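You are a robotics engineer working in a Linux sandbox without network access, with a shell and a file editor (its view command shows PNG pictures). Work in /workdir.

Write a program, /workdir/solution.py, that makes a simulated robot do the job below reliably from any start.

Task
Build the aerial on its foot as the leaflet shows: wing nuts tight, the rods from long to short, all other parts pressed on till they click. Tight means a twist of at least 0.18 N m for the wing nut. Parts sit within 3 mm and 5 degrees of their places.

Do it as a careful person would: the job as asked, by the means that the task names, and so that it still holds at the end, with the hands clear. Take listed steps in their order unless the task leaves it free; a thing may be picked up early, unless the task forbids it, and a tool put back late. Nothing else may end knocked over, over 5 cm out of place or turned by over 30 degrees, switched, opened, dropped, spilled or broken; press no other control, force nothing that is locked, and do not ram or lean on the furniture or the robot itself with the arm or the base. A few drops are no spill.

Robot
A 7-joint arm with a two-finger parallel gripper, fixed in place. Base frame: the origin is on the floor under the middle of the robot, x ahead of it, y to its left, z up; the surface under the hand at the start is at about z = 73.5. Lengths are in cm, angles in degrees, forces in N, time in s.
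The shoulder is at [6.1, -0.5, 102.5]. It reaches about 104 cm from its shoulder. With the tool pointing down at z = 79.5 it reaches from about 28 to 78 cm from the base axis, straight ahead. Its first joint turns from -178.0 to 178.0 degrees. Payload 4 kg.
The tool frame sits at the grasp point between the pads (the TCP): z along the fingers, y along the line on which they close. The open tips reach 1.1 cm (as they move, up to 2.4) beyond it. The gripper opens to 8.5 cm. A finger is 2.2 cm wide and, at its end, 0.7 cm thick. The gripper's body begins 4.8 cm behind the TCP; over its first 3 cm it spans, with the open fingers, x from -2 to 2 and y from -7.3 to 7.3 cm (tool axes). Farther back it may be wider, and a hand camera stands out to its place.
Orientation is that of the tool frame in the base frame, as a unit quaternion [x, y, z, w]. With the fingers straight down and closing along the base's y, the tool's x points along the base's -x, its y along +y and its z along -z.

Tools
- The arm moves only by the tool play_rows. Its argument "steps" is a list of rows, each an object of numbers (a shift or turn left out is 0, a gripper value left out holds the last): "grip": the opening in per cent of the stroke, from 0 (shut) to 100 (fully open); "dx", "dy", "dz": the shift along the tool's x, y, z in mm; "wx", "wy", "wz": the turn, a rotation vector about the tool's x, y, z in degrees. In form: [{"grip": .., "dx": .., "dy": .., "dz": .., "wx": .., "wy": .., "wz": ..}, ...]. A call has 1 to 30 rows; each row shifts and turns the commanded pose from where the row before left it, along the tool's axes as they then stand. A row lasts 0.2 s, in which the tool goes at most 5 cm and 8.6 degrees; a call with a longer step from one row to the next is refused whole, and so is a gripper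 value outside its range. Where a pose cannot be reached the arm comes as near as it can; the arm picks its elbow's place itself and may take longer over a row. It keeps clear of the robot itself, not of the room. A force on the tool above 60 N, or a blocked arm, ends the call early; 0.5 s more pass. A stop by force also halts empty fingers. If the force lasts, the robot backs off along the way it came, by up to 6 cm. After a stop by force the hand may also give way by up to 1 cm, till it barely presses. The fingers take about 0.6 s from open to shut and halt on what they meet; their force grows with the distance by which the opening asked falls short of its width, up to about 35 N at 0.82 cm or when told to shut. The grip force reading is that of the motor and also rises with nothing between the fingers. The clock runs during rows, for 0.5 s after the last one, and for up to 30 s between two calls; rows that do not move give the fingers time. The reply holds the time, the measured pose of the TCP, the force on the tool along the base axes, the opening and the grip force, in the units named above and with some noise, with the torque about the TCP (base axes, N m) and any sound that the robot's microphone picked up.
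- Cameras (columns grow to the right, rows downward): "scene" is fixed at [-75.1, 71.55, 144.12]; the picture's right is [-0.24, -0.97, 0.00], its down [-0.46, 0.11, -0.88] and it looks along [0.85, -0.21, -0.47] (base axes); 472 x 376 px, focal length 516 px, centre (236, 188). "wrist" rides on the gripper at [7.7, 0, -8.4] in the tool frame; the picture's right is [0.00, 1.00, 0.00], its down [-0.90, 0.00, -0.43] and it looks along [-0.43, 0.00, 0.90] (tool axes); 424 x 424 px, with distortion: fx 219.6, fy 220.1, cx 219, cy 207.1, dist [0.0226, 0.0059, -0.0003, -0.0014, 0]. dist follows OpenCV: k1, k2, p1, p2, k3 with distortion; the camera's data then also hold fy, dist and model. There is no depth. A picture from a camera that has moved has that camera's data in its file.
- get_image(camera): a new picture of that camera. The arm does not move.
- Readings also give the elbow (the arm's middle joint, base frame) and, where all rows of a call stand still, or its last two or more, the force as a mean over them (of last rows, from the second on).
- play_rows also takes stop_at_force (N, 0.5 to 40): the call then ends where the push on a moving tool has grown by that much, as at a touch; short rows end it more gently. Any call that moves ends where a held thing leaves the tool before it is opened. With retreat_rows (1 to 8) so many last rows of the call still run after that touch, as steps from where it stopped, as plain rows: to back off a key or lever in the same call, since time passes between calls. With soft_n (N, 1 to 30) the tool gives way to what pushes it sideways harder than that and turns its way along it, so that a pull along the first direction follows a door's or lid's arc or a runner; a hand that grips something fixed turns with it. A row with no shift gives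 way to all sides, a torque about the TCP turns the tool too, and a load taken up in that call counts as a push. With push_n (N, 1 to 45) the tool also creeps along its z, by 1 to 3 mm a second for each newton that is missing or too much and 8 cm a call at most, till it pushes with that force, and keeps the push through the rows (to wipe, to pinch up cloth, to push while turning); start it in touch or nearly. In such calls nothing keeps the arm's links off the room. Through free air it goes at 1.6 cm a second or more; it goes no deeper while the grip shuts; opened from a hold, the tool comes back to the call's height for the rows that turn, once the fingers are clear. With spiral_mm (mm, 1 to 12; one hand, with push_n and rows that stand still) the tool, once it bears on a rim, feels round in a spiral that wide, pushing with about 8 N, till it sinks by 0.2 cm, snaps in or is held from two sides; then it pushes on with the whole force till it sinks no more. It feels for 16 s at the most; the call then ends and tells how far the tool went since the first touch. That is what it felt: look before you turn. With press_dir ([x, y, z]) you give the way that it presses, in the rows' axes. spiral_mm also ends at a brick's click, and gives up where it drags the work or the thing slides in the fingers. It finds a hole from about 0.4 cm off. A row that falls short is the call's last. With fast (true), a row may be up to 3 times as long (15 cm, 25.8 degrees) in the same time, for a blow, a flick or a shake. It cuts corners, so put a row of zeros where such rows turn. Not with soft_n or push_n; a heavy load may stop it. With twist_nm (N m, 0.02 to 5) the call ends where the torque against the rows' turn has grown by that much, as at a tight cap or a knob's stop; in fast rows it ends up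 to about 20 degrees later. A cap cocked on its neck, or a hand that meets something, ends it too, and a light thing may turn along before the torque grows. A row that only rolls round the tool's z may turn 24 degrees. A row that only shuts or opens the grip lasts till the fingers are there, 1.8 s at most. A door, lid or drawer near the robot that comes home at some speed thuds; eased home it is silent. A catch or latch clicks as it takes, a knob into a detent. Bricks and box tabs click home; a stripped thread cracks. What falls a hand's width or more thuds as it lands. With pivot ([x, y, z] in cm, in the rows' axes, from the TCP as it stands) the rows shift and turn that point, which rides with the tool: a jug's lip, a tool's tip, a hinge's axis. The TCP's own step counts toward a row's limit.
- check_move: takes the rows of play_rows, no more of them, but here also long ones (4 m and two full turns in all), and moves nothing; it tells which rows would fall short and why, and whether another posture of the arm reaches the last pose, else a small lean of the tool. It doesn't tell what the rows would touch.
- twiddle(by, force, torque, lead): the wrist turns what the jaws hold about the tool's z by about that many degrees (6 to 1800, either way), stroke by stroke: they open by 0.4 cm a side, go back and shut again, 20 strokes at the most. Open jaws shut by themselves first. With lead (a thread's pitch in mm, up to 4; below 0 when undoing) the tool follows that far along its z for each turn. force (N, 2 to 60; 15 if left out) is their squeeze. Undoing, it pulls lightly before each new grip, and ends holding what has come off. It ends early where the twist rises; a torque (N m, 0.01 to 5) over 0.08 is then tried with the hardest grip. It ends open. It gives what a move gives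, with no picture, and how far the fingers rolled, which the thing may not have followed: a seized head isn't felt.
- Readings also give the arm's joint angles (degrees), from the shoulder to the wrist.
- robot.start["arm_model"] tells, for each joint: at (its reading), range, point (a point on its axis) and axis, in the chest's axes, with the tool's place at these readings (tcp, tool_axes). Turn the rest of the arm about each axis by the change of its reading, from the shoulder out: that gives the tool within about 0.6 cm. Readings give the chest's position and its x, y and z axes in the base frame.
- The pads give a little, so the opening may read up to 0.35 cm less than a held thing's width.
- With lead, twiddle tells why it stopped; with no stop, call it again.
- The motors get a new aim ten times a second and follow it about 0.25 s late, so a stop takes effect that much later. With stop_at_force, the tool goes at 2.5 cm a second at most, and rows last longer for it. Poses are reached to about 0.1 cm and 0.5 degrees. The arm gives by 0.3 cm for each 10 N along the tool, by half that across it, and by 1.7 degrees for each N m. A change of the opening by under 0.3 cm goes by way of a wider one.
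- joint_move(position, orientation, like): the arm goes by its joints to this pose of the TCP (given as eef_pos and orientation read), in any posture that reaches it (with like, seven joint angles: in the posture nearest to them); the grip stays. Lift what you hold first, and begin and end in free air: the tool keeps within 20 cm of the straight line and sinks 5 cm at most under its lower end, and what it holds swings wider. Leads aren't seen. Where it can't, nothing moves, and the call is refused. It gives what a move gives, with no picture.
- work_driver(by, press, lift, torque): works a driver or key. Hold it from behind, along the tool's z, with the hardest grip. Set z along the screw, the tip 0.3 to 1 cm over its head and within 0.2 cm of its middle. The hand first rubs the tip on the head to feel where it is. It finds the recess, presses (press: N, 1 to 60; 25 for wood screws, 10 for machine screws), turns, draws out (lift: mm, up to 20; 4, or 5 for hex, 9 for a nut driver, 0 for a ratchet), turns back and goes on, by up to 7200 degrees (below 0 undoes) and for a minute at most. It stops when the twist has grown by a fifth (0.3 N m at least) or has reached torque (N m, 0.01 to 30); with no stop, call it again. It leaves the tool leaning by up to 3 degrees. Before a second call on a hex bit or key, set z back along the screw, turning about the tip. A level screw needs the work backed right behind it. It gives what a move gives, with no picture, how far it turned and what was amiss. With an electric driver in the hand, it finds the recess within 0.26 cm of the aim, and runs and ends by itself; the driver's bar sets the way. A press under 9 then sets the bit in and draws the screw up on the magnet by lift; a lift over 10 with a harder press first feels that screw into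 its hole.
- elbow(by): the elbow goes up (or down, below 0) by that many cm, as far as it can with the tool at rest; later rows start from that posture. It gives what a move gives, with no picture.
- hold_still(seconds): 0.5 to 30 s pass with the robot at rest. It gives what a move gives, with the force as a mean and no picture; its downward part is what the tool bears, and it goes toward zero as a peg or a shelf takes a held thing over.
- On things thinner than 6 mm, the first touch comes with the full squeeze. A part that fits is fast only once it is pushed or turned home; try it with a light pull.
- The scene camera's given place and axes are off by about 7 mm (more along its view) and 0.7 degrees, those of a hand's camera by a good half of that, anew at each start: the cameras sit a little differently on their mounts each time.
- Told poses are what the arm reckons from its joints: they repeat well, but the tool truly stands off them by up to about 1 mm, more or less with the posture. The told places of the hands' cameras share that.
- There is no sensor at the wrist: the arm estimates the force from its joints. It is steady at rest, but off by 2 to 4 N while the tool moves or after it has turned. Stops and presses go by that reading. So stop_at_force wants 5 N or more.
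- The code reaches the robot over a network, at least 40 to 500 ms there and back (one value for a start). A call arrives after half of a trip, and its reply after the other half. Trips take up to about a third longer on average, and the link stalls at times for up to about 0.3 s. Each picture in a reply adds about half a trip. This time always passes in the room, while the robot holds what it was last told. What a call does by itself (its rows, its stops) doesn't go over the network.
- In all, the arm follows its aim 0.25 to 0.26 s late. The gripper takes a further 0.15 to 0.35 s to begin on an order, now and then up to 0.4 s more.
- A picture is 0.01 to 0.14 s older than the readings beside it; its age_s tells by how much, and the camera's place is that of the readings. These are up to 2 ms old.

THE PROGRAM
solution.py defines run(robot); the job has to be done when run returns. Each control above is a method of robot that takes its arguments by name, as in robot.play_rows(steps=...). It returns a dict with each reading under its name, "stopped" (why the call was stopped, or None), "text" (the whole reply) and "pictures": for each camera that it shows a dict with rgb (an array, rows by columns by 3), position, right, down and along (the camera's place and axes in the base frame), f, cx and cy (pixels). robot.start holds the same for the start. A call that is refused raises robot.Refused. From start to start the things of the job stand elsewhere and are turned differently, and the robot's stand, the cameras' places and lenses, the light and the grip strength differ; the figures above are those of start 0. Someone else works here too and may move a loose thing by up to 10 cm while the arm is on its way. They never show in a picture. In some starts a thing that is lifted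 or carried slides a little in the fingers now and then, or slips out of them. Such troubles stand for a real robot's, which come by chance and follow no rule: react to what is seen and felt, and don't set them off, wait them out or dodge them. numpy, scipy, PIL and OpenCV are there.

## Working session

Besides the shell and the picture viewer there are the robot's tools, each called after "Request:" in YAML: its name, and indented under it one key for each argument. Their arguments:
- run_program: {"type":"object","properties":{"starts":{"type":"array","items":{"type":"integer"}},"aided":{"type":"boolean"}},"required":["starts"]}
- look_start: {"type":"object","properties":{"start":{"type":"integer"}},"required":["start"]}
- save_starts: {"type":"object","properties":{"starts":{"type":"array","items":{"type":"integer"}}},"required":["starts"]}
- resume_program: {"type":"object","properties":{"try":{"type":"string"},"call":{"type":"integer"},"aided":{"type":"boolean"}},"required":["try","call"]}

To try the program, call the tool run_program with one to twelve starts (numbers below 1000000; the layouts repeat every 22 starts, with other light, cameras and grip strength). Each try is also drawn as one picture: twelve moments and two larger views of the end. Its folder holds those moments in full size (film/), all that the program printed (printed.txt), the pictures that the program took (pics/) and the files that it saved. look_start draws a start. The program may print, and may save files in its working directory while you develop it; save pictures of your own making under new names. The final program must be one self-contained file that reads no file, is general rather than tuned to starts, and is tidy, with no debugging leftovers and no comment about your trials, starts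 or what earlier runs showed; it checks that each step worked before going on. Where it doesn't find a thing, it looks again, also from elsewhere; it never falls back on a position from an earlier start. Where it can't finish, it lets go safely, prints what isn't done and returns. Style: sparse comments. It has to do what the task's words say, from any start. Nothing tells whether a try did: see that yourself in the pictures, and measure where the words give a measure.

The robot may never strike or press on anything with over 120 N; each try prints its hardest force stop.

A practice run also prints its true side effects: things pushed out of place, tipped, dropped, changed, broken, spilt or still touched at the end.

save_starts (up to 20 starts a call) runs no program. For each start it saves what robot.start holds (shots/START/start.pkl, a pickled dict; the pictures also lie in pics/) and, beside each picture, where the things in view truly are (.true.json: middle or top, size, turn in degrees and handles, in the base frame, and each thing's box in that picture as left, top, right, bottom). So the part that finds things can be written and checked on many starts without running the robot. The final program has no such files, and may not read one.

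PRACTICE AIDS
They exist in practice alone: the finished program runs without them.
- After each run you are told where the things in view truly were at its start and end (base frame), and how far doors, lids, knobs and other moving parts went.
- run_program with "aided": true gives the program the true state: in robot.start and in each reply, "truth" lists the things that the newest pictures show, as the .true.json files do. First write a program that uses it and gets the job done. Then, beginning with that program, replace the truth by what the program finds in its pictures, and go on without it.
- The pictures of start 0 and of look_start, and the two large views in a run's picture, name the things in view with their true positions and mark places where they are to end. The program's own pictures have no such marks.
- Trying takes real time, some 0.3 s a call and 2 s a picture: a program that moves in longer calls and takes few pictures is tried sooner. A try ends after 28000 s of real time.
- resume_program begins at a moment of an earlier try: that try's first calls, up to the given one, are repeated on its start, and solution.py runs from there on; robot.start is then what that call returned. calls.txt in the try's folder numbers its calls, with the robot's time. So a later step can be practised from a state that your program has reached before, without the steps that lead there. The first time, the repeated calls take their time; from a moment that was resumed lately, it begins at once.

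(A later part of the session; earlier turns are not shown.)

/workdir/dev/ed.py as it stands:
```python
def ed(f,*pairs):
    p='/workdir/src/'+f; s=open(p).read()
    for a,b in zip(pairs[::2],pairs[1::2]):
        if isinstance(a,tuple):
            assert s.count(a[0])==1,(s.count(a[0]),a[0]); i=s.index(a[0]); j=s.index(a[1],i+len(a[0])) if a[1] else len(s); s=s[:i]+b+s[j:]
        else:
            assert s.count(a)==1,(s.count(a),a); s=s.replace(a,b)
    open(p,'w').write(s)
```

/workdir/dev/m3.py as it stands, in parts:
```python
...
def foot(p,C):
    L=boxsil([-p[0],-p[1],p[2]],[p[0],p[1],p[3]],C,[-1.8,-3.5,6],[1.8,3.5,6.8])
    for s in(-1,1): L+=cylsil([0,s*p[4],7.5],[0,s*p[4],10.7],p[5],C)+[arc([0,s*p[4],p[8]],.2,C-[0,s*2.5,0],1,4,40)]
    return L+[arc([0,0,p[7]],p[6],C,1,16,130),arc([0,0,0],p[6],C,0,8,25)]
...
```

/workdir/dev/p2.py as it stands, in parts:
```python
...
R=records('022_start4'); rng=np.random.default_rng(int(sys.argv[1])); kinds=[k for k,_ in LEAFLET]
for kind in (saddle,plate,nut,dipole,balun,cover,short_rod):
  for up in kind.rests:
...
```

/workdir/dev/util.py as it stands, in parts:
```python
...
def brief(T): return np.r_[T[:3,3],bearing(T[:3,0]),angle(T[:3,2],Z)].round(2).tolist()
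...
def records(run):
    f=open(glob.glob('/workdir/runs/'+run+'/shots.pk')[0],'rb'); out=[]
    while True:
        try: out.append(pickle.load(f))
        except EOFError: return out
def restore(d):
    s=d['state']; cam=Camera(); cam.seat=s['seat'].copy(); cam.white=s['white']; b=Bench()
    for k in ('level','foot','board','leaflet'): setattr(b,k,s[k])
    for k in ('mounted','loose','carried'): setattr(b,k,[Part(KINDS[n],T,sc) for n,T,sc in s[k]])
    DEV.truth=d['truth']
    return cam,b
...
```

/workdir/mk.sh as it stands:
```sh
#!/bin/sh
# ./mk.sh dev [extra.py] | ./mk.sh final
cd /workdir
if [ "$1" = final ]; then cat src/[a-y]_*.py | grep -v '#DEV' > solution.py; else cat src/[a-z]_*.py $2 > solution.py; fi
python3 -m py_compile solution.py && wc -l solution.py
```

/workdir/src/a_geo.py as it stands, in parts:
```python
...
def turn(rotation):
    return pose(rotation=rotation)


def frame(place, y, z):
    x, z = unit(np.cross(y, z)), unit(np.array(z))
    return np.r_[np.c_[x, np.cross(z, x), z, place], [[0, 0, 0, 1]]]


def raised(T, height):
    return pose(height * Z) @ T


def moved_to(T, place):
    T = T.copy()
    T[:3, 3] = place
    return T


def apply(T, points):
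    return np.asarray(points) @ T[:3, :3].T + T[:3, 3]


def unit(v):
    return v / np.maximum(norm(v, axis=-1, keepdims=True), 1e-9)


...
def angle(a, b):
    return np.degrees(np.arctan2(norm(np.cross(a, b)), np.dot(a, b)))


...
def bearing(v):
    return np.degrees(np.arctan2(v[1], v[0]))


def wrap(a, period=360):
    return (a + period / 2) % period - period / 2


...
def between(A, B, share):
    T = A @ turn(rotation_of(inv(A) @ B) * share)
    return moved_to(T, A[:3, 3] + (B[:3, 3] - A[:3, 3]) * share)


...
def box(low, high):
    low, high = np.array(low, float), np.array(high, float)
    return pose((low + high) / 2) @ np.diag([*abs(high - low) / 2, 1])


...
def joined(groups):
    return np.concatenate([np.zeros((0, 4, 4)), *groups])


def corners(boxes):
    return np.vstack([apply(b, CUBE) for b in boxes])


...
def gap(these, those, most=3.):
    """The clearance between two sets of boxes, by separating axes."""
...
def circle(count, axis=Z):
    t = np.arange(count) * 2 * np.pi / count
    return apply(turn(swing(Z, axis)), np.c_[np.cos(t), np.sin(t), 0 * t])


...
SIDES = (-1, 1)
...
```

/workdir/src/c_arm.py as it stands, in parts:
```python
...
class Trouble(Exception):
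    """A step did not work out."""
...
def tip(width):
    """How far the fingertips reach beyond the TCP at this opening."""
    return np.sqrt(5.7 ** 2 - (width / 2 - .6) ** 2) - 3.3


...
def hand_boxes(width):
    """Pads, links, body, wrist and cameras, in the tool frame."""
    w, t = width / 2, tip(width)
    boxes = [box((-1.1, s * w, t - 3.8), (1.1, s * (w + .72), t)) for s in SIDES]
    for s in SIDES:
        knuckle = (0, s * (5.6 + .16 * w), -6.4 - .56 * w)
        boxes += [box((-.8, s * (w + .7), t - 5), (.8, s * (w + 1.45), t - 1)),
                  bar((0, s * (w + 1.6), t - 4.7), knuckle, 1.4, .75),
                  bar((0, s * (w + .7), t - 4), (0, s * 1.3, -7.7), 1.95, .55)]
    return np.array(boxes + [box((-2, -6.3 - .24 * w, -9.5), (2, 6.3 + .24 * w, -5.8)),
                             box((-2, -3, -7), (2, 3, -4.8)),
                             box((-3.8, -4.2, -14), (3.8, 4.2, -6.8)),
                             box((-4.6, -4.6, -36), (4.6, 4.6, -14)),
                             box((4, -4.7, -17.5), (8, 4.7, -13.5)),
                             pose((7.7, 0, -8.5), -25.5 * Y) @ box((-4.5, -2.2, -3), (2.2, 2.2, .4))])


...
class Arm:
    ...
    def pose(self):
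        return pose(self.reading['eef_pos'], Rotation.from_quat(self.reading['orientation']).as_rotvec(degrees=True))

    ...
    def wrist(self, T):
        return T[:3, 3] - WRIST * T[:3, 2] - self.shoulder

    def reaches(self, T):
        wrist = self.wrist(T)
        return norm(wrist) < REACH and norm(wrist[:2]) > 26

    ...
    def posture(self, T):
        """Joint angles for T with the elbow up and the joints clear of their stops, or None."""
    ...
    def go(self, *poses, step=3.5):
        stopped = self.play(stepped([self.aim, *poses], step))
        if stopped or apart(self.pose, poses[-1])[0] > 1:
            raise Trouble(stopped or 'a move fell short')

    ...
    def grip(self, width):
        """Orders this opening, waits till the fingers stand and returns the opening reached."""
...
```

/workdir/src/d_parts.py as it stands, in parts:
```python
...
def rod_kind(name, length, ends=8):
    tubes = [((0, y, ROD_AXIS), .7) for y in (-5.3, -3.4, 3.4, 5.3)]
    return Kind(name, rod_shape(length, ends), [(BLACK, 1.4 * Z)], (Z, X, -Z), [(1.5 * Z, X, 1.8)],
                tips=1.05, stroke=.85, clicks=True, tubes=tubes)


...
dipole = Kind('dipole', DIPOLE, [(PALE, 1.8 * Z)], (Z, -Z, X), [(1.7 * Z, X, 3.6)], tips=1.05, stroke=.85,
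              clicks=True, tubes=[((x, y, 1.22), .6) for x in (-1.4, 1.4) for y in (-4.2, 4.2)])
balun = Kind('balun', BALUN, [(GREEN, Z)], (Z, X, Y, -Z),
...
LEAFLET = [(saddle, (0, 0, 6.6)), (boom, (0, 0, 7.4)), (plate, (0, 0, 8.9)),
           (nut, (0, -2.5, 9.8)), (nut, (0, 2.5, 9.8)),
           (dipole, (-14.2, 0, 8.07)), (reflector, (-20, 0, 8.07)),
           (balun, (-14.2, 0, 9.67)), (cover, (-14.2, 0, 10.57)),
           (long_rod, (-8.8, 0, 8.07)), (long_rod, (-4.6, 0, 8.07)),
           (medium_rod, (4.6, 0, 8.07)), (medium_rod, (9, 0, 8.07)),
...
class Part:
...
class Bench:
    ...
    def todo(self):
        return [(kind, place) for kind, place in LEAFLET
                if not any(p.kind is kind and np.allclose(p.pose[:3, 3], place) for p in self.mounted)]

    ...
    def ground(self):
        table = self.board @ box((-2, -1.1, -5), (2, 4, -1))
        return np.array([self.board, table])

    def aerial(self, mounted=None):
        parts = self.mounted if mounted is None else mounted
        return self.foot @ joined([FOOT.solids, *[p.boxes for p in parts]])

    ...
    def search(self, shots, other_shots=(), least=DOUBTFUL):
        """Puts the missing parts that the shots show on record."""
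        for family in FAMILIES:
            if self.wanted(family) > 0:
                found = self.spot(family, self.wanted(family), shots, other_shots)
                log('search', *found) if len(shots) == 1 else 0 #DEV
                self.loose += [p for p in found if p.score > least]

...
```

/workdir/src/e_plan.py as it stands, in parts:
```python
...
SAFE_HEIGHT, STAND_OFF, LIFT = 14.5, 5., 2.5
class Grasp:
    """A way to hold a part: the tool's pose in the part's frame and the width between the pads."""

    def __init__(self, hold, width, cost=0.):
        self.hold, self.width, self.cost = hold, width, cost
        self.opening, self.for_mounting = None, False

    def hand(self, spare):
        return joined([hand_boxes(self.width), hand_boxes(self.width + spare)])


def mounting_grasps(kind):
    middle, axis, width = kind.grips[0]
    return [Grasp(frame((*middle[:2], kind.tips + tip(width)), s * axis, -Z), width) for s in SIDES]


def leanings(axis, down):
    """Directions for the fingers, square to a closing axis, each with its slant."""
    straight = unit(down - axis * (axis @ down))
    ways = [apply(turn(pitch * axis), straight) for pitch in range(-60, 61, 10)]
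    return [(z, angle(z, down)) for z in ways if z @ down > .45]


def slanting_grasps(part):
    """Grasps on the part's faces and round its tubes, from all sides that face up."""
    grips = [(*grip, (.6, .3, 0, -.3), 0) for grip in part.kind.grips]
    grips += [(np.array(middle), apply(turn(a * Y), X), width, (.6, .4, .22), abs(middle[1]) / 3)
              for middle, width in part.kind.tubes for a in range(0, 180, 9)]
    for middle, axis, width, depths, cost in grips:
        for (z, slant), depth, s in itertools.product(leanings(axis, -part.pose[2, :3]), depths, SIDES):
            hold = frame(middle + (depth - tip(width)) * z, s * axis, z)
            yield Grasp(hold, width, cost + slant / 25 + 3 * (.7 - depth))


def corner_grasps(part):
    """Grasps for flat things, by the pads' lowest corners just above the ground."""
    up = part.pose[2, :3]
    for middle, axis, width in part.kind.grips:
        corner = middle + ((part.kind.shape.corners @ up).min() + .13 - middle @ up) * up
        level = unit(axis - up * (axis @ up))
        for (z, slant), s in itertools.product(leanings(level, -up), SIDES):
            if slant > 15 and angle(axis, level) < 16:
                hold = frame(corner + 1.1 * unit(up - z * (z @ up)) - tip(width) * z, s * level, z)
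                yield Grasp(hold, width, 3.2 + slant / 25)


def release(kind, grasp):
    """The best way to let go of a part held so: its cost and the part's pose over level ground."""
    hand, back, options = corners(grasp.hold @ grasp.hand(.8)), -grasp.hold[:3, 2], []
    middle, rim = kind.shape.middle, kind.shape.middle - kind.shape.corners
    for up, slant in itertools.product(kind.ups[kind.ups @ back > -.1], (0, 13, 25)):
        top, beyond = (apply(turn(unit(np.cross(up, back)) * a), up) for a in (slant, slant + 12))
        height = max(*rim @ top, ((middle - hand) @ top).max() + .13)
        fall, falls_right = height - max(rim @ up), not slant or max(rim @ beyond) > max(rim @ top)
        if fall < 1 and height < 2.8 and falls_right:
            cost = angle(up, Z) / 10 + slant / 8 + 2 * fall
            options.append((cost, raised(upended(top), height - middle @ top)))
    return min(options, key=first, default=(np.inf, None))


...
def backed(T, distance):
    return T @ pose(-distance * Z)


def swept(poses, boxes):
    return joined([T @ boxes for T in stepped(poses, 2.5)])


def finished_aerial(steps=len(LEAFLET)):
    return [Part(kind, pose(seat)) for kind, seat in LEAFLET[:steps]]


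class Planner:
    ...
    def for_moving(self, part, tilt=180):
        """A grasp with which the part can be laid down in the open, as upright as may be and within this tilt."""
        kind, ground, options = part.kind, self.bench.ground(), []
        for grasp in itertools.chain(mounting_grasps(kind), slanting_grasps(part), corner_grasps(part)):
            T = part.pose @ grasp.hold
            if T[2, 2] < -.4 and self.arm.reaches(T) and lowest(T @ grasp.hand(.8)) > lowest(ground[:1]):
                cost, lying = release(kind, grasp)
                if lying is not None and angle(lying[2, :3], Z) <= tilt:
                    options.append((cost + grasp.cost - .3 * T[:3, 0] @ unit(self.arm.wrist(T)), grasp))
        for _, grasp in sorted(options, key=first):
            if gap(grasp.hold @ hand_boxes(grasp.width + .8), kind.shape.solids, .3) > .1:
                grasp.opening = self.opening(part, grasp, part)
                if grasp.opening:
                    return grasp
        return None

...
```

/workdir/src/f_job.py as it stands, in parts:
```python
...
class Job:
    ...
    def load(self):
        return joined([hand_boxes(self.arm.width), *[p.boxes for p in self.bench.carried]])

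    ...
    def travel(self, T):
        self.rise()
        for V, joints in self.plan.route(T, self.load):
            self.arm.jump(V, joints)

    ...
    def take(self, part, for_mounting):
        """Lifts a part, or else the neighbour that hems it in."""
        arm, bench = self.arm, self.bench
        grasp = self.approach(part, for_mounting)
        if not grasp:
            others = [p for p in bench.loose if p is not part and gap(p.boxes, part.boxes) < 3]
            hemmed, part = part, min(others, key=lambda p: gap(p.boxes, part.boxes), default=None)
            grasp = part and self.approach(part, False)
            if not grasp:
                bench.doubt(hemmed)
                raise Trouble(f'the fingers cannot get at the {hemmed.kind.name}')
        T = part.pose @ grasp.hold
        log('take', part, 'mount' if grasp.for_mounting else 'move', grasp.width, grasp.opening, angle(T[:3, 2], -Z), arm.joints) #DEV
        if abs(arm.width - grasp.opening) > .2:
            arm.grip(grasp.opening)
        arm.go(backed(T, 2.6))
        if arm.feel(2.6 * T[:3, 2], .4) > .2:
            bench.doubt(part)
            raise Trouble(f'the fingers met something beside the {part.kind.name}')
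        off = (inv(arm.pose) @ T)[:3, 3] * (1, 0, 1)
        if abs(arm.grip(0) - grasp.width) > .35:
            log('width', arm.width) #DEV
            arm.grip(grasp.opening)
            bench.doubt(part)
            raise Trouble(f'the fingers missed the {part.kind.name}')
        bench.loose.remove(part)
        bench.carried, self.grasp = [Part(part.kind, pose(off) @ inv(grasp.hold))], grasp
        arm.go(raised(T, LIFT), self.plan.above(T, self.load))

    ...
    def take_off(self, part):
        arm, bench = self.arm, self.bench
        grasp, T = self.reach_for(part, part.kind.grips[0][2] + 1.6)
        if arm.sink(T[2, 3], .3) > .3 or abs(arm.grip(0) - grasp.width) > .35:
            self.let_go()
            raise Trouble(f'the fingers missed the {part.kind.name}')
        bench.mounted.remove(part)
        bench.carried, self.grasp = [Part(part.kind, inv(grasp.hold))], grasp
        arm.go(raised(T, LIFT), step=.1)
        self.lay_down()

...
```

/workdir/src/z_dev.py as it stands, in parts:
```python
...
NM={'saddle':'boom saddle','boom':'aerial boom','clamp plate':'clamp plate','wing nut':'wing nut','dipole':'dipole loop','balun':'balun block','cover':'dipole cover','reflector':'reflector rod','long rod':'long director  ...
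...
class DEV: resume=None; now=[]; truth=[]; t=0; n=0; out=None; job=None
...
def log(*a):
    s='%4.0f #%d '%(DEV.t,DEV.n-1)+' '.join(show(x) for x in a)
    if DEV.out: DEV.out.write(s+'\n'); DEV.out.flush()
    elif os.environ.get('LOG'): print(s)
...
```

```bash
cd /workdir && cat > /tmp/e.py <<'EOF'
exec(open('/workdir/dev/ed.py').read())
ed('c_arm.py',"box((-3.8, -4.2, -14), (3.8, 4.2, -6.8))","box((-3.8, -4.2, -14), (3.8, 4.2, -7.5))")
ed('d_parts.py',"for y in (-5.3, -3.4, 3.4, 5.3)]","for out in np.arange(3.4, length / 2 - .5, 1.9) for y in (-out, out)]",
"for y in (-4.2, 4.2)]","for y in (-8, -4.2, 4.2, 8)]")
ed('e_plan.py',
('    """A way to hold a part','    def hand('),'''    """A way to hold a part: the tool's pose in the part's frame and the width between the pads.

    play: by how much that width may shrink as the part swings round between them.
    """

    def __init__(self, hold, width, cost=0., play=0.):
        self.hold, self.width, self.cost, self.play = hold, width, cost, play
        self.opening, self.for_mounting = None, False

    def holds(self, width):
        return max(self.width - self.play - .35, .2) < width < self.width + .35

''',
"return joined([hand_boxes(self.width), hand","return joined([hand_boxes(self.width - self.play), hand",
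('def leanings','def slanting_grasps'),'''def awkwardness(slant):
    return slant / 50 + (slant / 45) ** 3


def leanings(axis, down):
    """Directions for the fingers, square to a closing axis, each with its cost."""
    straight = unit(down - axis * (axis @ down))
    ways = [apply(turn(pitch * axis), straight) for pitch in range(-70, 71, 10)]
    return [(z, awkwardness(angle(z, down))) for z in ways if z @ down > .3]


''',
"for (z, slant), depth, s in","for (z, effort), depth, s in",
"cost + slant / 25 + 3","cost + effort + 3",
('def corner_grasps','def release'),'''def low_grasps(part):
    """Grasps with the pads' lowest corners just above the ground, also askew to the part's faces."""
    kind, up = part.kind, part.pose[2, :3]
    rim, thinnest = kind.shape.corners, min(width for _, axis, width in kind.grips if abs(axis @ up) < .7 or kind.tubes)
    grips = [(middle, unit(axis - up * (axis @ up)), width, 3.2, 0)
             for middle, axis, width in kind.grips if abs(axis @ up) < .28]
    for axis in circle(24, up)[:12] if norm(np.ptp(rim, axis=0)) < 8.5 else ():
        middle, width = (rim.min(0) + rim.max(0)) / 2, round(np.ptp(rim @ axis), 1)
        grips.append((middle + ((rim @ axis).min() + width / 2 - middle @ axis) * axis, axis, width, 14, width - thinnest))
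    for middle, axis, width, cost, play in grips:
        corner = middle + ((rim @ up).min() + .13 - middle @ up) * up
        for (z, effort), s in itertools.product(leanings(axis, -up), SIDES):
            edge = unit(np.round(up - z * (z @ up), 6))
            hold = frame(corner + 1.1 * edge - tip(width - play) * z, s * axis, z)
            yield Grasp(hold, width, cost + effort, play)


''',
"cost = angle(up, Z) / 10 + slant / 8 + 2 * fall","cost = angle(up, Z) / 10 + slant / 8 + 2 * fall + awkwardness(angle(top, back))",
"corner_grasps(part)):","low_grasps(part)):",
"T[2, 2] < -.4 and","T[2, 2] < -.3 and")
ed('f_job.py',"        if abs(arm.grip(0) - grasp.width) > .35:\n            log","        if not grasp.holds(arm.grip(0)):\n            log",
"or abs(arm.grip(0) - grasp.width) > .35:","or not grasp.holds(arm.grip(0)):")
EOF
python3 /tmp/e.py; sed -i 's/for kind in (saddle,plate,nut,dipole,balun,cover,short_rod):/for kind in eval(sys.argv[3]):/' dev/p2.py;  timeout 550 python3 dev/p2.py 1 u plate,nut,balun,cover > /tmp/a.txt & timeout 550 python3 dev/p2.py 1 u dipole,short_rod; wait; cat /tmp/a.txt
```

```text
dipol [0. 0. 1.] 33s NOGRASP(18,-2) | NOGRASP(13,-1) | NOGRASP(-19,2) | NOGRASP(-9,-0)
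dipol [-0. -0. -1.] 33s NOGRASP(18,2) | NOGRASP(11,1) | NOGRASP(-18,0) | NOGRASP(-18,1)
dipol [1. 0. 0.] 29s NOGRASP(14,3) | w0.6 37>55 t0,ok | NOGRASP(16,-1) | NOGRASP(-19,1)
short [0. 0. 1.] 18s NOGRASP(13,3) | w0.7 37>37 t0,ok | NOGRASP(-13,-1) | NOGRASP(8,-3)
short [1. 0. 0.] 14s NOGRASP(-20,-2) | NOGRASP(-16,1) | NOGRASP(9,1) | NOGRASP(15,1)
short [-0. -0. -1.] 30s w0.7 9>56 t115,w0.7 18>59 t13,ok | NOGRASP(-17,-2) | NOGRASP(8,-3) | NOGRASP(-16,-2)
clamp [0. 0. 1.] 3s w7.3 50>50 t0,ok | w2.2 60>60 t0,ok | NOGRASP(-19,2) | w7.0 20>20 t0,ok
clamp [1. 0. 0.] 4s NOGRASP(-9,-0) | NOGRASP(18,2) | w0.9 30>30 t90,w7.0 30>47 t13,ok | NOGRASP(11,1)
wing  [0. 0. 1.] 4s NOGRASP(-18,0) | NOGRASP(-18,1) | NOGRASP(-14,3) | w1.4 30>30 t0,ok
wing  [ 0.2  1.  -0.1] 9s w1.7 12>12 t96,w3.0 50>46 t0,ok | NOGRASP(14,3) | w1.7 60>60 t96,w3.0 50>46 t0,ok | NOGRASP(9,3)
wing  [-0.2  1.  -0.1] 9s NOGRASP(-11,1) | w3.0 50>50 t96,w3.0 20>51 t25,ok | w2.5 60>37 t96,w3.0 50>46 t0,ok | NOGRASP(-19,1)
wing  [ 0.   0.9 -0.5] 6s NOGRASP(13,3) | NOGRASP(-10,2) | w2.8 20>6 t96,w3.0 20>51 t25,ok | NOGRASP(-13,-1)
balun [0. 0. 1.] 4s NOGRASP(8,-3) | w3.1 60>60 t0,ok | NOGRASP(-16,1) | NOGRASP(9,1)
balun [1. 0. 0.] 4s NOGRASP(15,1) | w2.9 50>40 t0,ok | NOGRASP(-17,-2) | w2.9 40>50 t0,ok
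balun [0. 1. 0.] 4s NOGRASP(-16,-2) | NOGRASP(19,2) | NOGRASP(10,1) | NOGRASP(8,0)
balun [-0. -0. -1.] 12s w3.3 70>28 t97,w2.0 0>0 t90,w1.9 20>57 t13,ok | w2.9 50>40 t90,w2.9 10>55 t25,ok | w2.9 50>40 t90,w2.9 10>55 t25,ok | NOGRASP(-12,-1)
cover [0. 0. 1.] 4s w3.6 50>50 t0,ok | NOGRASP(-12,4) | NOGRASP(10,-0) | w4.6 10>10 t0,ok
cover [1. 0. 0.] 4s w4.6 30>30 t90,w4.6 20>45 t25,ok | NOGRASP(-15,-2) | NOGRASP(14,2) | NOGRASP(-17,4)
cover [0. 1. 0.] 3s NOGRASP(11,0) | NOGRASP(-19,-3) | NOGRASP(-14,0) | NOGRASP(9,-2)
cover [-0. -0. -1.] 4s NOGRASP(-18,-3) | NOGRASP(18,2) | NOGRASP(14,4) | NOGRASP(-15,-1)
```

```bash
cd /workdir && cat > /tmp/t.py <<'EOF'
exec(open('/workdir/dev/util.py').read())
import json,collections
print([tuple(round(v) for v in (*t['centre'][:2],t['yaw'])) for i in range(22) for t in json.load(open(f'/workdir/shots/{i}/pics/000_scene.true.json'))['things'] if t['name']=='aerial foot'])
R=records('022_start4'); cam,b=restore(R[20]); b.loose=[]; b.carried=[]; b.mounted=finished_aerial(3); arm=Arm(FakeRobot); pl=Planner(arm,b); print(brief(b.foot))
def why(part,grasp,room=.6):
    T=part.pose@grasp.hold
    if not (arm.reaches(T) and arm.reaches(backed(T, STAND_OFF))): return 'reach'
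    if gap(T @ grasp.hand(.8), b.ground(), .2) <= .1: return 'ground'
    fixtures=b.fixtures()
    if gap(T @ grasp.hand(.8), fixtures, 2) < room: return 'hit'
    held = inv(T) @ part.boxes
    above = pl.above(T, joined([held, grasp.hand(0)]))
    if gap(swept([raised(T, LIFT), above], joined([held, hand_boxes(grasp.width)])), fixtures, 2.) < room: return 'out'
    if gap(swept([above, backed(T, STAND_OFF), T], grasp.hand(.8)),fixtures,2)<room: return 'in'
    if arm.posture(T) is None: return 'postT'
    if arm.posture(above) is None: return 'postA'
    return 'ok'
for c in ((14,3),(9,1),(-18,0),(-13,-1)):
    p=Part(nut,b.foot@pose((*c,0),20*Z)); C=collections.Counter((round(angle((p.pose@g.hold)[:3,2],-Z)),why(p,g)) for g in low_grasps(p))
    print(c,{k:v for k,v in sorted(C.items()) if k[1] not in('hit','reach')})
EOF
python3 /tmp/t.py
```

```text
[(45, 37, -45), (43, 33, -45), (46, 30, -45), (54, 30, -45), (57, 26, -45), (50, 33, -45), (43, 40, -45), (57, 33, -45), (52, 37, -44), (46, 37, -45), (46, 37, -45), (54, 37, -45), (54, 22, -45), (50, 33, -45), (50, 33, -45), (54, 30, -45), (54, 30, -45), (49, 3, -90), (49, 3, -90), (32, 44, -45), (39, 36, -44), (50, 26, -45)]
[57.14, 25.92, 74.59, -44.79, 0.05]
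(14, 3) {(50, 'ground'): 14, (60, 'ground'): 14, (60, 'out'): 2, (70, 'ground'): 13, (70, 'out'): 6}
(9, 1) {(50, 'ground'): 15, (60, 'ground'): 15, (70, 'ground'): 13}
(-18, 0) {(40, 'out'): 4, (50, 'ground'): 18, (50, 'out'): 4, (60, 'ground'): 14, (60, 'out'): 9, (70, 'ground'): 12, (70, 'out'): 7, (70, 'postA'): 1}
(-13, -1) {(40, 'out'): 8, (50, 'ground'): 17, (50, 'out'): 3, (60, 'ground'): 14, (60, 'out'): 1, (60, 'postA'): 2, (70, 'ground'): 13, (70, 'out'): 1, (70, 'postA'): 3}
```

```bash
cd /workdir && cat >> /tmp/t.py <<'EOF'
p=Part(nut,b.foot@pose((14,3,0),20*Z))
for g in low_grasps(p):
    T=p.pose@g.hold; F=inv(b.foot)@T
    if abs(F[0,1])>.99 and F[2,2]<-.8: print(F[:3,2].round(2),F[:3,0].round(1),why(p,g),[round(gap(T@g.hand(.8),o),1) for o in (joined(b.leaflet),b.aerial())],round(norm(arm.wrist(T))))
print(corners(inv(b.foot)@joined(b.leaflet)).round())
EOF
python3 /tmp/t.py | tail -22
```

```text
[-0.04  0.5  -0.87] [-0.1  0.9  0.5] hit [3.0, np.float64(-2.7)] 53
[-0.04  0.5  -0.87] [ 0.1 -0.9 -0.5] hit [3.0, np.float64(-2.7)] 53
[-0.03  0.34 -0.94] [-0.1  0.9  0.3] hit [3.0, np.float64(-1.9)] 58
[-0.03  0.34 -0.94] [ 0.1 -0.9 -0.3] hit [3.0, np.float64(-1.9)] 58
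[-0.02  0.17 -0.98] [-0.1  1.   0.2] hit [3.0, np.float64(-0.8)] 62
[-0.02  0.17 -0.98] [ 0.1 -1.  -0.2] hit [3.0, np.float64(-0.8)] 62
[-0. -0. -1.] [-0.1  1.  -0. ] hit [3.0, np.float64(-0.3)] 66
[-0. -0. -1.] [ 0.1 -1.   0. ] hit [3.0, np.float64(-0.3)] 66
[ 0.01 -0.17 -0.98] [-0.1  1.  -0.2] hit [3.0, np.float64(0.0)] 70
[ 0.01 -0.17 -0.98] [ 0.1 -1.   0.2] hit [3.0, np.float64(0.0)] 70
[ 0.03 -0.34 -0.94] [-0.1  0.9 -0.3] reach [3.0, np.float64(1.3)] 75
[ 0.03 -0.34 -0.94] [ 0.1 -0.9  0.3] reach [3.0, np.float64(1.3)] 75
[ 0.04 -0.5  -0.87] [-0.1  0.9 -0.5] reach [np.float64(2.9), np.float64(2.3)] 79
[ 0.04 -0.5  -0.87] [ 0.1 -0.9  0.5] reach [3.0, np.float64(2.3)] 79
[[-22.  25.  -1.]
 [-19.  40.  26.]
 [-20.  38.  -8.]
 [-17.  53.  19.]
 [ 19.  17.  -1.]
 [ 22.  31.  26.]
 [ 21.  30.  -8.]
 [ 24.  44.  19.]]
```

```bash
cd /workdir && cat > /tmp/e.py <<'EOF'
exec(open('/workdir/dev/ed.py').read())
ed('e_plan.py',"swept([raised(T, LIFT), above]","swept([backed(T, LIFT), above]",
('        for (z, effort), s in itertools.product(leanings(axis, -up)','\n\n\ndef release'),'''        for (z, effort), s, short in itertools.product(leanings(axis, -up), SIDES, (0, .8)):
            edge, ahead = unit(np.round([up - z * (z @ up), z - up * (z @ up)], 6))
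            hold = frame(corner + 1.1 * edge - short * ahead - tip(width - play) * z, s * axis, z)
            yield Grasp(hold, width, cost + effort + 10 * short, play)''')
ed('f_job.py',"arm.go(raised(T, LIFT), self.plan.above(T, self.load))","arm.go(backed(T, LIFT), self.plan.above(T, self.load))")
EOF
python3 /tmp/e.py;  timeout 550 python3 dev/p2.py 1 u plate,nut,balun,cover > /tmp/a.txt & timeout 550 python3 dev/p2.py 1 u dipole,short_rod > /tmp/b.txt; wait; cat /tmp/[ab].txt | sed 's/w[0-9.]* [0-9]*>[0-9]* t[0-9]*,/./g'
```

```text
clamp [0. 0. 1.] 4s .ok | .ok | .ok | .ok
clamp [1. 0. 0.] 9s NOGRASP(-9,-0) | ..ok | ..ok | ..ok
wing  [0. 0. 1.] 5s .ok | .ok | .ok | .ok
wing  [ 0.2  1.  -0.1] 16s .ok | ..ok | ..ok | .ok
wing  [-0.2  1.  -0.1] 13s .ok | ..ok | ..ok | .ok
wing  [ 0.   0.9 -0.5] 16s ..ok | NOGRASP(-10,2) | ..ok | ..ok
balun [0. 0. 1.] 7s .ok | .ok | NOGRASP(-16,1) | NOGRASP(9,1)
balun [1. 0. 0.] 16s ...ok | .ok | ..ok | .ok
balun [0. 1. 0.] 13s NOGRASP(-16,-2) | ...ok | .ok | .ok
balun [-0. -0. -1.] 19s ...ok | ..ok | ..ok | NOGRASP(-12,-1)
cover [0. 0. 1.] 6s .ok | NOGRASP(-12,4) | .ok | .ok
cover [1. 0. 0.] 7s ..ok | NOGRASP(-15,-2) | NOGRASP(14,2) | NOGRASP(-17,4)
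cover [0. 1. 0.] 7s NOGRASP(11,0) | ..ok | NOGRASP(-14,0) | .ok
cover [-0. -0. -1.] 10s ..ok | ..ok | NOGRASP(14,4) | NOGRASP(-15,-1)
dipol [0. 0. 1.] 31s .ok | NOGRASP(13,-1) | NOGRASP(-19,2) | NOGRASP(-9,-0)
dipol [-0. -0. -1.] 32s NOGRASP(18,2) | NOGRASP(11,1) | NOGRASP(-18,0) | NOGRASP(-18,1)
dipol [1. 0. 0.] 25s NOGRASP(14,3) | .ok | NOGRASP(16,-1) | .ok
short [0. 0. 1.] 17s NOGRASP(13,3) | .ok | NOGRASP(-13,-1) | NOGRASP(8,-3)
short [1. 0. 0.] 15s NOGRASP(-20,-2) | NOGRASP(-16,1) | NOGRASP(9,1) | NOGRASP(15,1)
short [-0. -0. -1.] 31s ..ok | NOGRASP(-17,-2) | NOGRASP(8,-3) | NOGRASP(-16,-2)
```

```bash
cd /workdir && for d in runs/0{16,17,18,19,20,21,22}_*; do [ -f $d/calls.log ] && grep -h -i -E "left the|leaves|slip|no longer" $d/calls.log | awk -v d=$(basename $d) '{print d, $0}' | sed -E 's/ F .* j \[[^]]*\]//' | cut -c1-170; done
```

```text
018_start0 467.9 play_rows 8  {'twist_nm': 0.7} [43.29, 35.35, 86.82]  stopped in row 3: the held thing left the tool; the commanded pose is  
018_start0 608.7 play_rows 8  {'twist_nm': 0.7} [46.77, 38.95, 87.1]  stopped in row 8: the held thing left the tool; the commanded pose is  
018_start1 407.2 play_rows 8  {'twist_nm': 0.7} [41.12, 31.12, 87.3]  stopped in row 4: the held thing left the tool; the commanded pose is  
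018_start1 420.1 play_rows 10  {'twist_nm': 0.7} [41.18, 31.05, 87.19]  stopped in row 4: the held thing left the tool; the commanded pose is  
018_start1 427.3 play_rows 3  {'twist_nm': 0.7} [41.21, 30.96, 87.37]  stopped in row 3: the held thing left the tool; the commanded pose is  
018_start1 441.7 play_rows 6  {'twist_nm': 0.7} [41.21, 31.23, 87.47]  stopped in row 6: the held thing left the tool; the commanded pose is  
018_start1 453.8 play_rows 4  {'twist_nm': 0.7} [41.16, 30.96, 87.37]  stopped in row 3: the held thing left the tool; the commanded pose is  
018_start1 463.3 play_rows 7  {'twist_nm': 0.7} [41.21, 31.2, 87.41]  stopped in row 7: the held thing left the tool; the commanded pose is  
018_start1 476.1 play_rows 5  {'twist_nm': 0.7} [41.19, 31.0, 87.3]  stopped in row 3: the held thing left the tool; the commanded pose is  
018_start1 586.0 play_rows 8  {'twist_nm': 0.7} [44.69, 34.68, 87.13]  stopped in row 7: the held thing left the tool; the commanded pose is  
018_start1 595.4 play_rows 7  {'twist_nm': 0.7} [44.84, 34.57, 87.36]  stopped in row 6: the held thing left the tool; the commanded pose is  
018_start1 603.8 play_rows 7  {'twist_nm': 0.7} [44.58, 34.65, 87.13]  stopped in row 3: the held thing left the tool; the commanded pose is  
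018_start1 1387.6 joint_move 0   [55.32, 19.9, 92.54] thud the held thing left the tool; the commanded pose is now the measured o 
018_start1 1388.5 play_rows 1 0.0  [55.33, 19.9, 92.55]  stopped in row 1: the held thing left the tool; the commanded pose is  
018_start17 397.8 play_rows 5  {'twist_nm': 0.7} [46.17, 2.96, 86.83]  stopped in row 4: the held thing left the tool; the commanded pose is  
018_start17 523.1 play_rows 8  {'twist_nm': 0.7} [51.2, 3.09, 86.92]  stopped in row 6: the held thing left the tool; the commanded pose is  
021_start11 715.9 play_rows 3   [51.79, 34.73, 87.22]  stopped in row 1: the held thing left the tool; the commanded pose is  
021_start11 1296.5 play_rows 6   [85.16, 1.18, 91.12]  stopped in row 6: the held thing left the tool; the commanded pose is  
021_start13 738.0 play_rows 2   [46.78, 30.74, 87.04]  stopped in row 2: the held thing left the tool; the commanded pose is  
021_start17 702.1 play_rows 3   [46.56, 3.1, 87.23]  stopped in row 1: the held thing left the tool; the commanded pose is  
021_start17 732.5 play_rows 3   [46.75, 3.02, 87.23]  stopped in row 3: the held thing left the tool; the commanded pose is  
021_start17 845.5 play_rows 3   [46.27, 2.25, 87.74]  stopped in row 3: the held thing left the tool; the commanded pose is  
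021_start20 740.0 play_rows 2   [36.18, 33.56, 87.25]  stopped in row 2: the held thing left the tool; the commanded pose is  
021_start20 917.5 play_rows 5   [4.73, 68.56, 92.72]  stopped in row 5: the held thing left the tool; the commanded pose is  
021_start3 752.1 play_rows 2   [50.69, 27.17, 87.08]  stopped in row 2: the held thing left the tool; the commanded pose is  
021_start8 802.9 play_rows 3   [53.65, 39.11, 87.14]  stopped in row 1: the held thing left the tool; the commanded pose is  
021_start8 1327.0 joint_move 0   [59.09, 30.26, 92.53] thud the held thing left the tool; the commanded pose is now the measured o 
021_start8 1422.5 joint_move 0   [58.34, 31.06, 92.62] thud the held thing left the tool; the commanded pose is now the measured o 
022_start2 321.2 joint_move 0   [52.71, 27.81, 92.11] thud the held thing left the tool; the commanded pose is now the measured o 
022_start5 166.4 joint_move 0   [59.43, 0.39, 92.61] thud the held thing left the tool; the commanded pose is now the measured o 
022_start5 167.2 play_rows 1 0.0  [59.44, 0.4, 92.61]  stopped in row 1: the held thing left the tool; the commanded pose is  
022_start5 215.8 joint_move 0   [48.69, 34.36, 91.76] thud the held thing left the tool; the commanded pose is now the measured o 
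022_start5 494.8 joint_move 0   [44.9, 14.92, 91.84] thud the held thing left the tool; the commanded pose is now the measured o 
022_start7 747.6 play_rows 5   [47.07, 19.53, 92.35]  stopped in row 5: the held thing left the tool; the commanded pose is  
022_start7 767.6 play_rows 5   [47.27, 20.42, 92.45]  stopped in row 5: the held thing left the tool; the commanded pose is  
```

```bash
cd /workdir && cat > ex/x7.py <<'EOF'
_hover,_next,_persist=Job.hover,Job.next_step,Job.persist
class H: done=set(); rng=None; kinds=None
def where(self,kind):
    F=inv(self.bench.foot); out=[]
    for t in DEV.truth:
        if t['name']==NM[kind.name]:
            c=apply(F,t['centre'])
            if all(norm(c-o[0])>.3 for o in out): out.append((c,t['tilt'],wrap(t['yaw']-bearing(self.bench.foot[:3,0]),180)))
    return ' '.join('(%.1f,%.1f,%.1f t%d y%d)'%(*c,t,y) for c,t,y in out[:3])
def hover(self,T):
    b,arm=self.bench,self.arm
    if H.rng is None: H.rng=np.random.default_rng(int(abs(arm.camera.seat[0])*1e6))
    if b.carried and b.todo[0] not in H.done:
        H.done.add(b.todo[0]); kind=b.todo[0][0]
        if H.kinds is None or kind in H.kinds:
            share=H.rng.choice([0,.5,.8,.9,.95,1]); A=self.plan.above(b.foot@T,self.load)
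            V=between(arm.pose,A,share); V[:2,3]+=H.rng.normal(0,.6,2)
            if share: self.travel(V if arm.posture(V) is not None else moved_to(A,V[:3,3]))
            arm.grip(arm.width+.6); log('DROP',kind.name,share,apply(inv(b.foot),arm.pose[:3,3])); raise Trouble('dropped')
    return _hover(self,T)
def persist(self,step,*a):
    try: return _persist(self,step,*a)
    except Trouble:
        if step.__name__!='next_step' or not self.bench.todo: raise
        e=self.bench.todo[0]; log('FAIL',e[0].name); log('AT',where(self,e[0]))
        if e[0] in (saddle,boom,plate,nut): raise
        for k,p in list(LEAFLET):
            if (k,p)==e or e[0] is dipole and k in (balun,cover): LEAFLET.remove((k,p))
Job.hover,Job.persist=hover,persist
EOF
cat > dev/hs.py <<'EOF'
import sys,glob,re
for d in sorted(glob.glob('/workdir/runs/%s_*'%sys.argv[1])):
    L=open(d+'/log.txt').read().split('\n'); print('==',d.split('/')[-1],sum('MOUNTED' in l for l in L),L[-2][:40],*open(d+'/printed.txt').read().split('\n')[-3:])
    s=''
    for l in L:
        w=l.split()
        if len(w)<3: continue
        if w[2]=='DROP': s+=' %s DROP %s %s'%(w[1],w[3],re.sub(r'\.\d+','',l[l.index('['):])); seen=0
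        elif w[2]=='take': s+=' %s%s'%('M' if ' mount ' in l else 'm',(re.search(r' T(\d+)>',l) or [0,''])[1])
        elif w[2]=='TROUBLE' and w[3]!='dropped':
            t=' !'+' '.join(x for x in w[3:] if x!='the')[:38]+';'
            s+='+' if s.rstrip('+').endswith(t) else t
        elif w[2] in('pressed','CRASH','slack'): s+=' '+w[2]
        elif w[2]=='MOUNTED':
            if '!' in s or len(sys.argv)>2 or s.count('m')>4 or 'pressed' in s: print(s,'OK')
            s=''
        elif w[2]=='AT': print(s,'FAIL',*w[3:]); s=''
    if s: print(s)
EOF
./mk.sh dev ex/x7.py
```

```text
1916 solution.py
```

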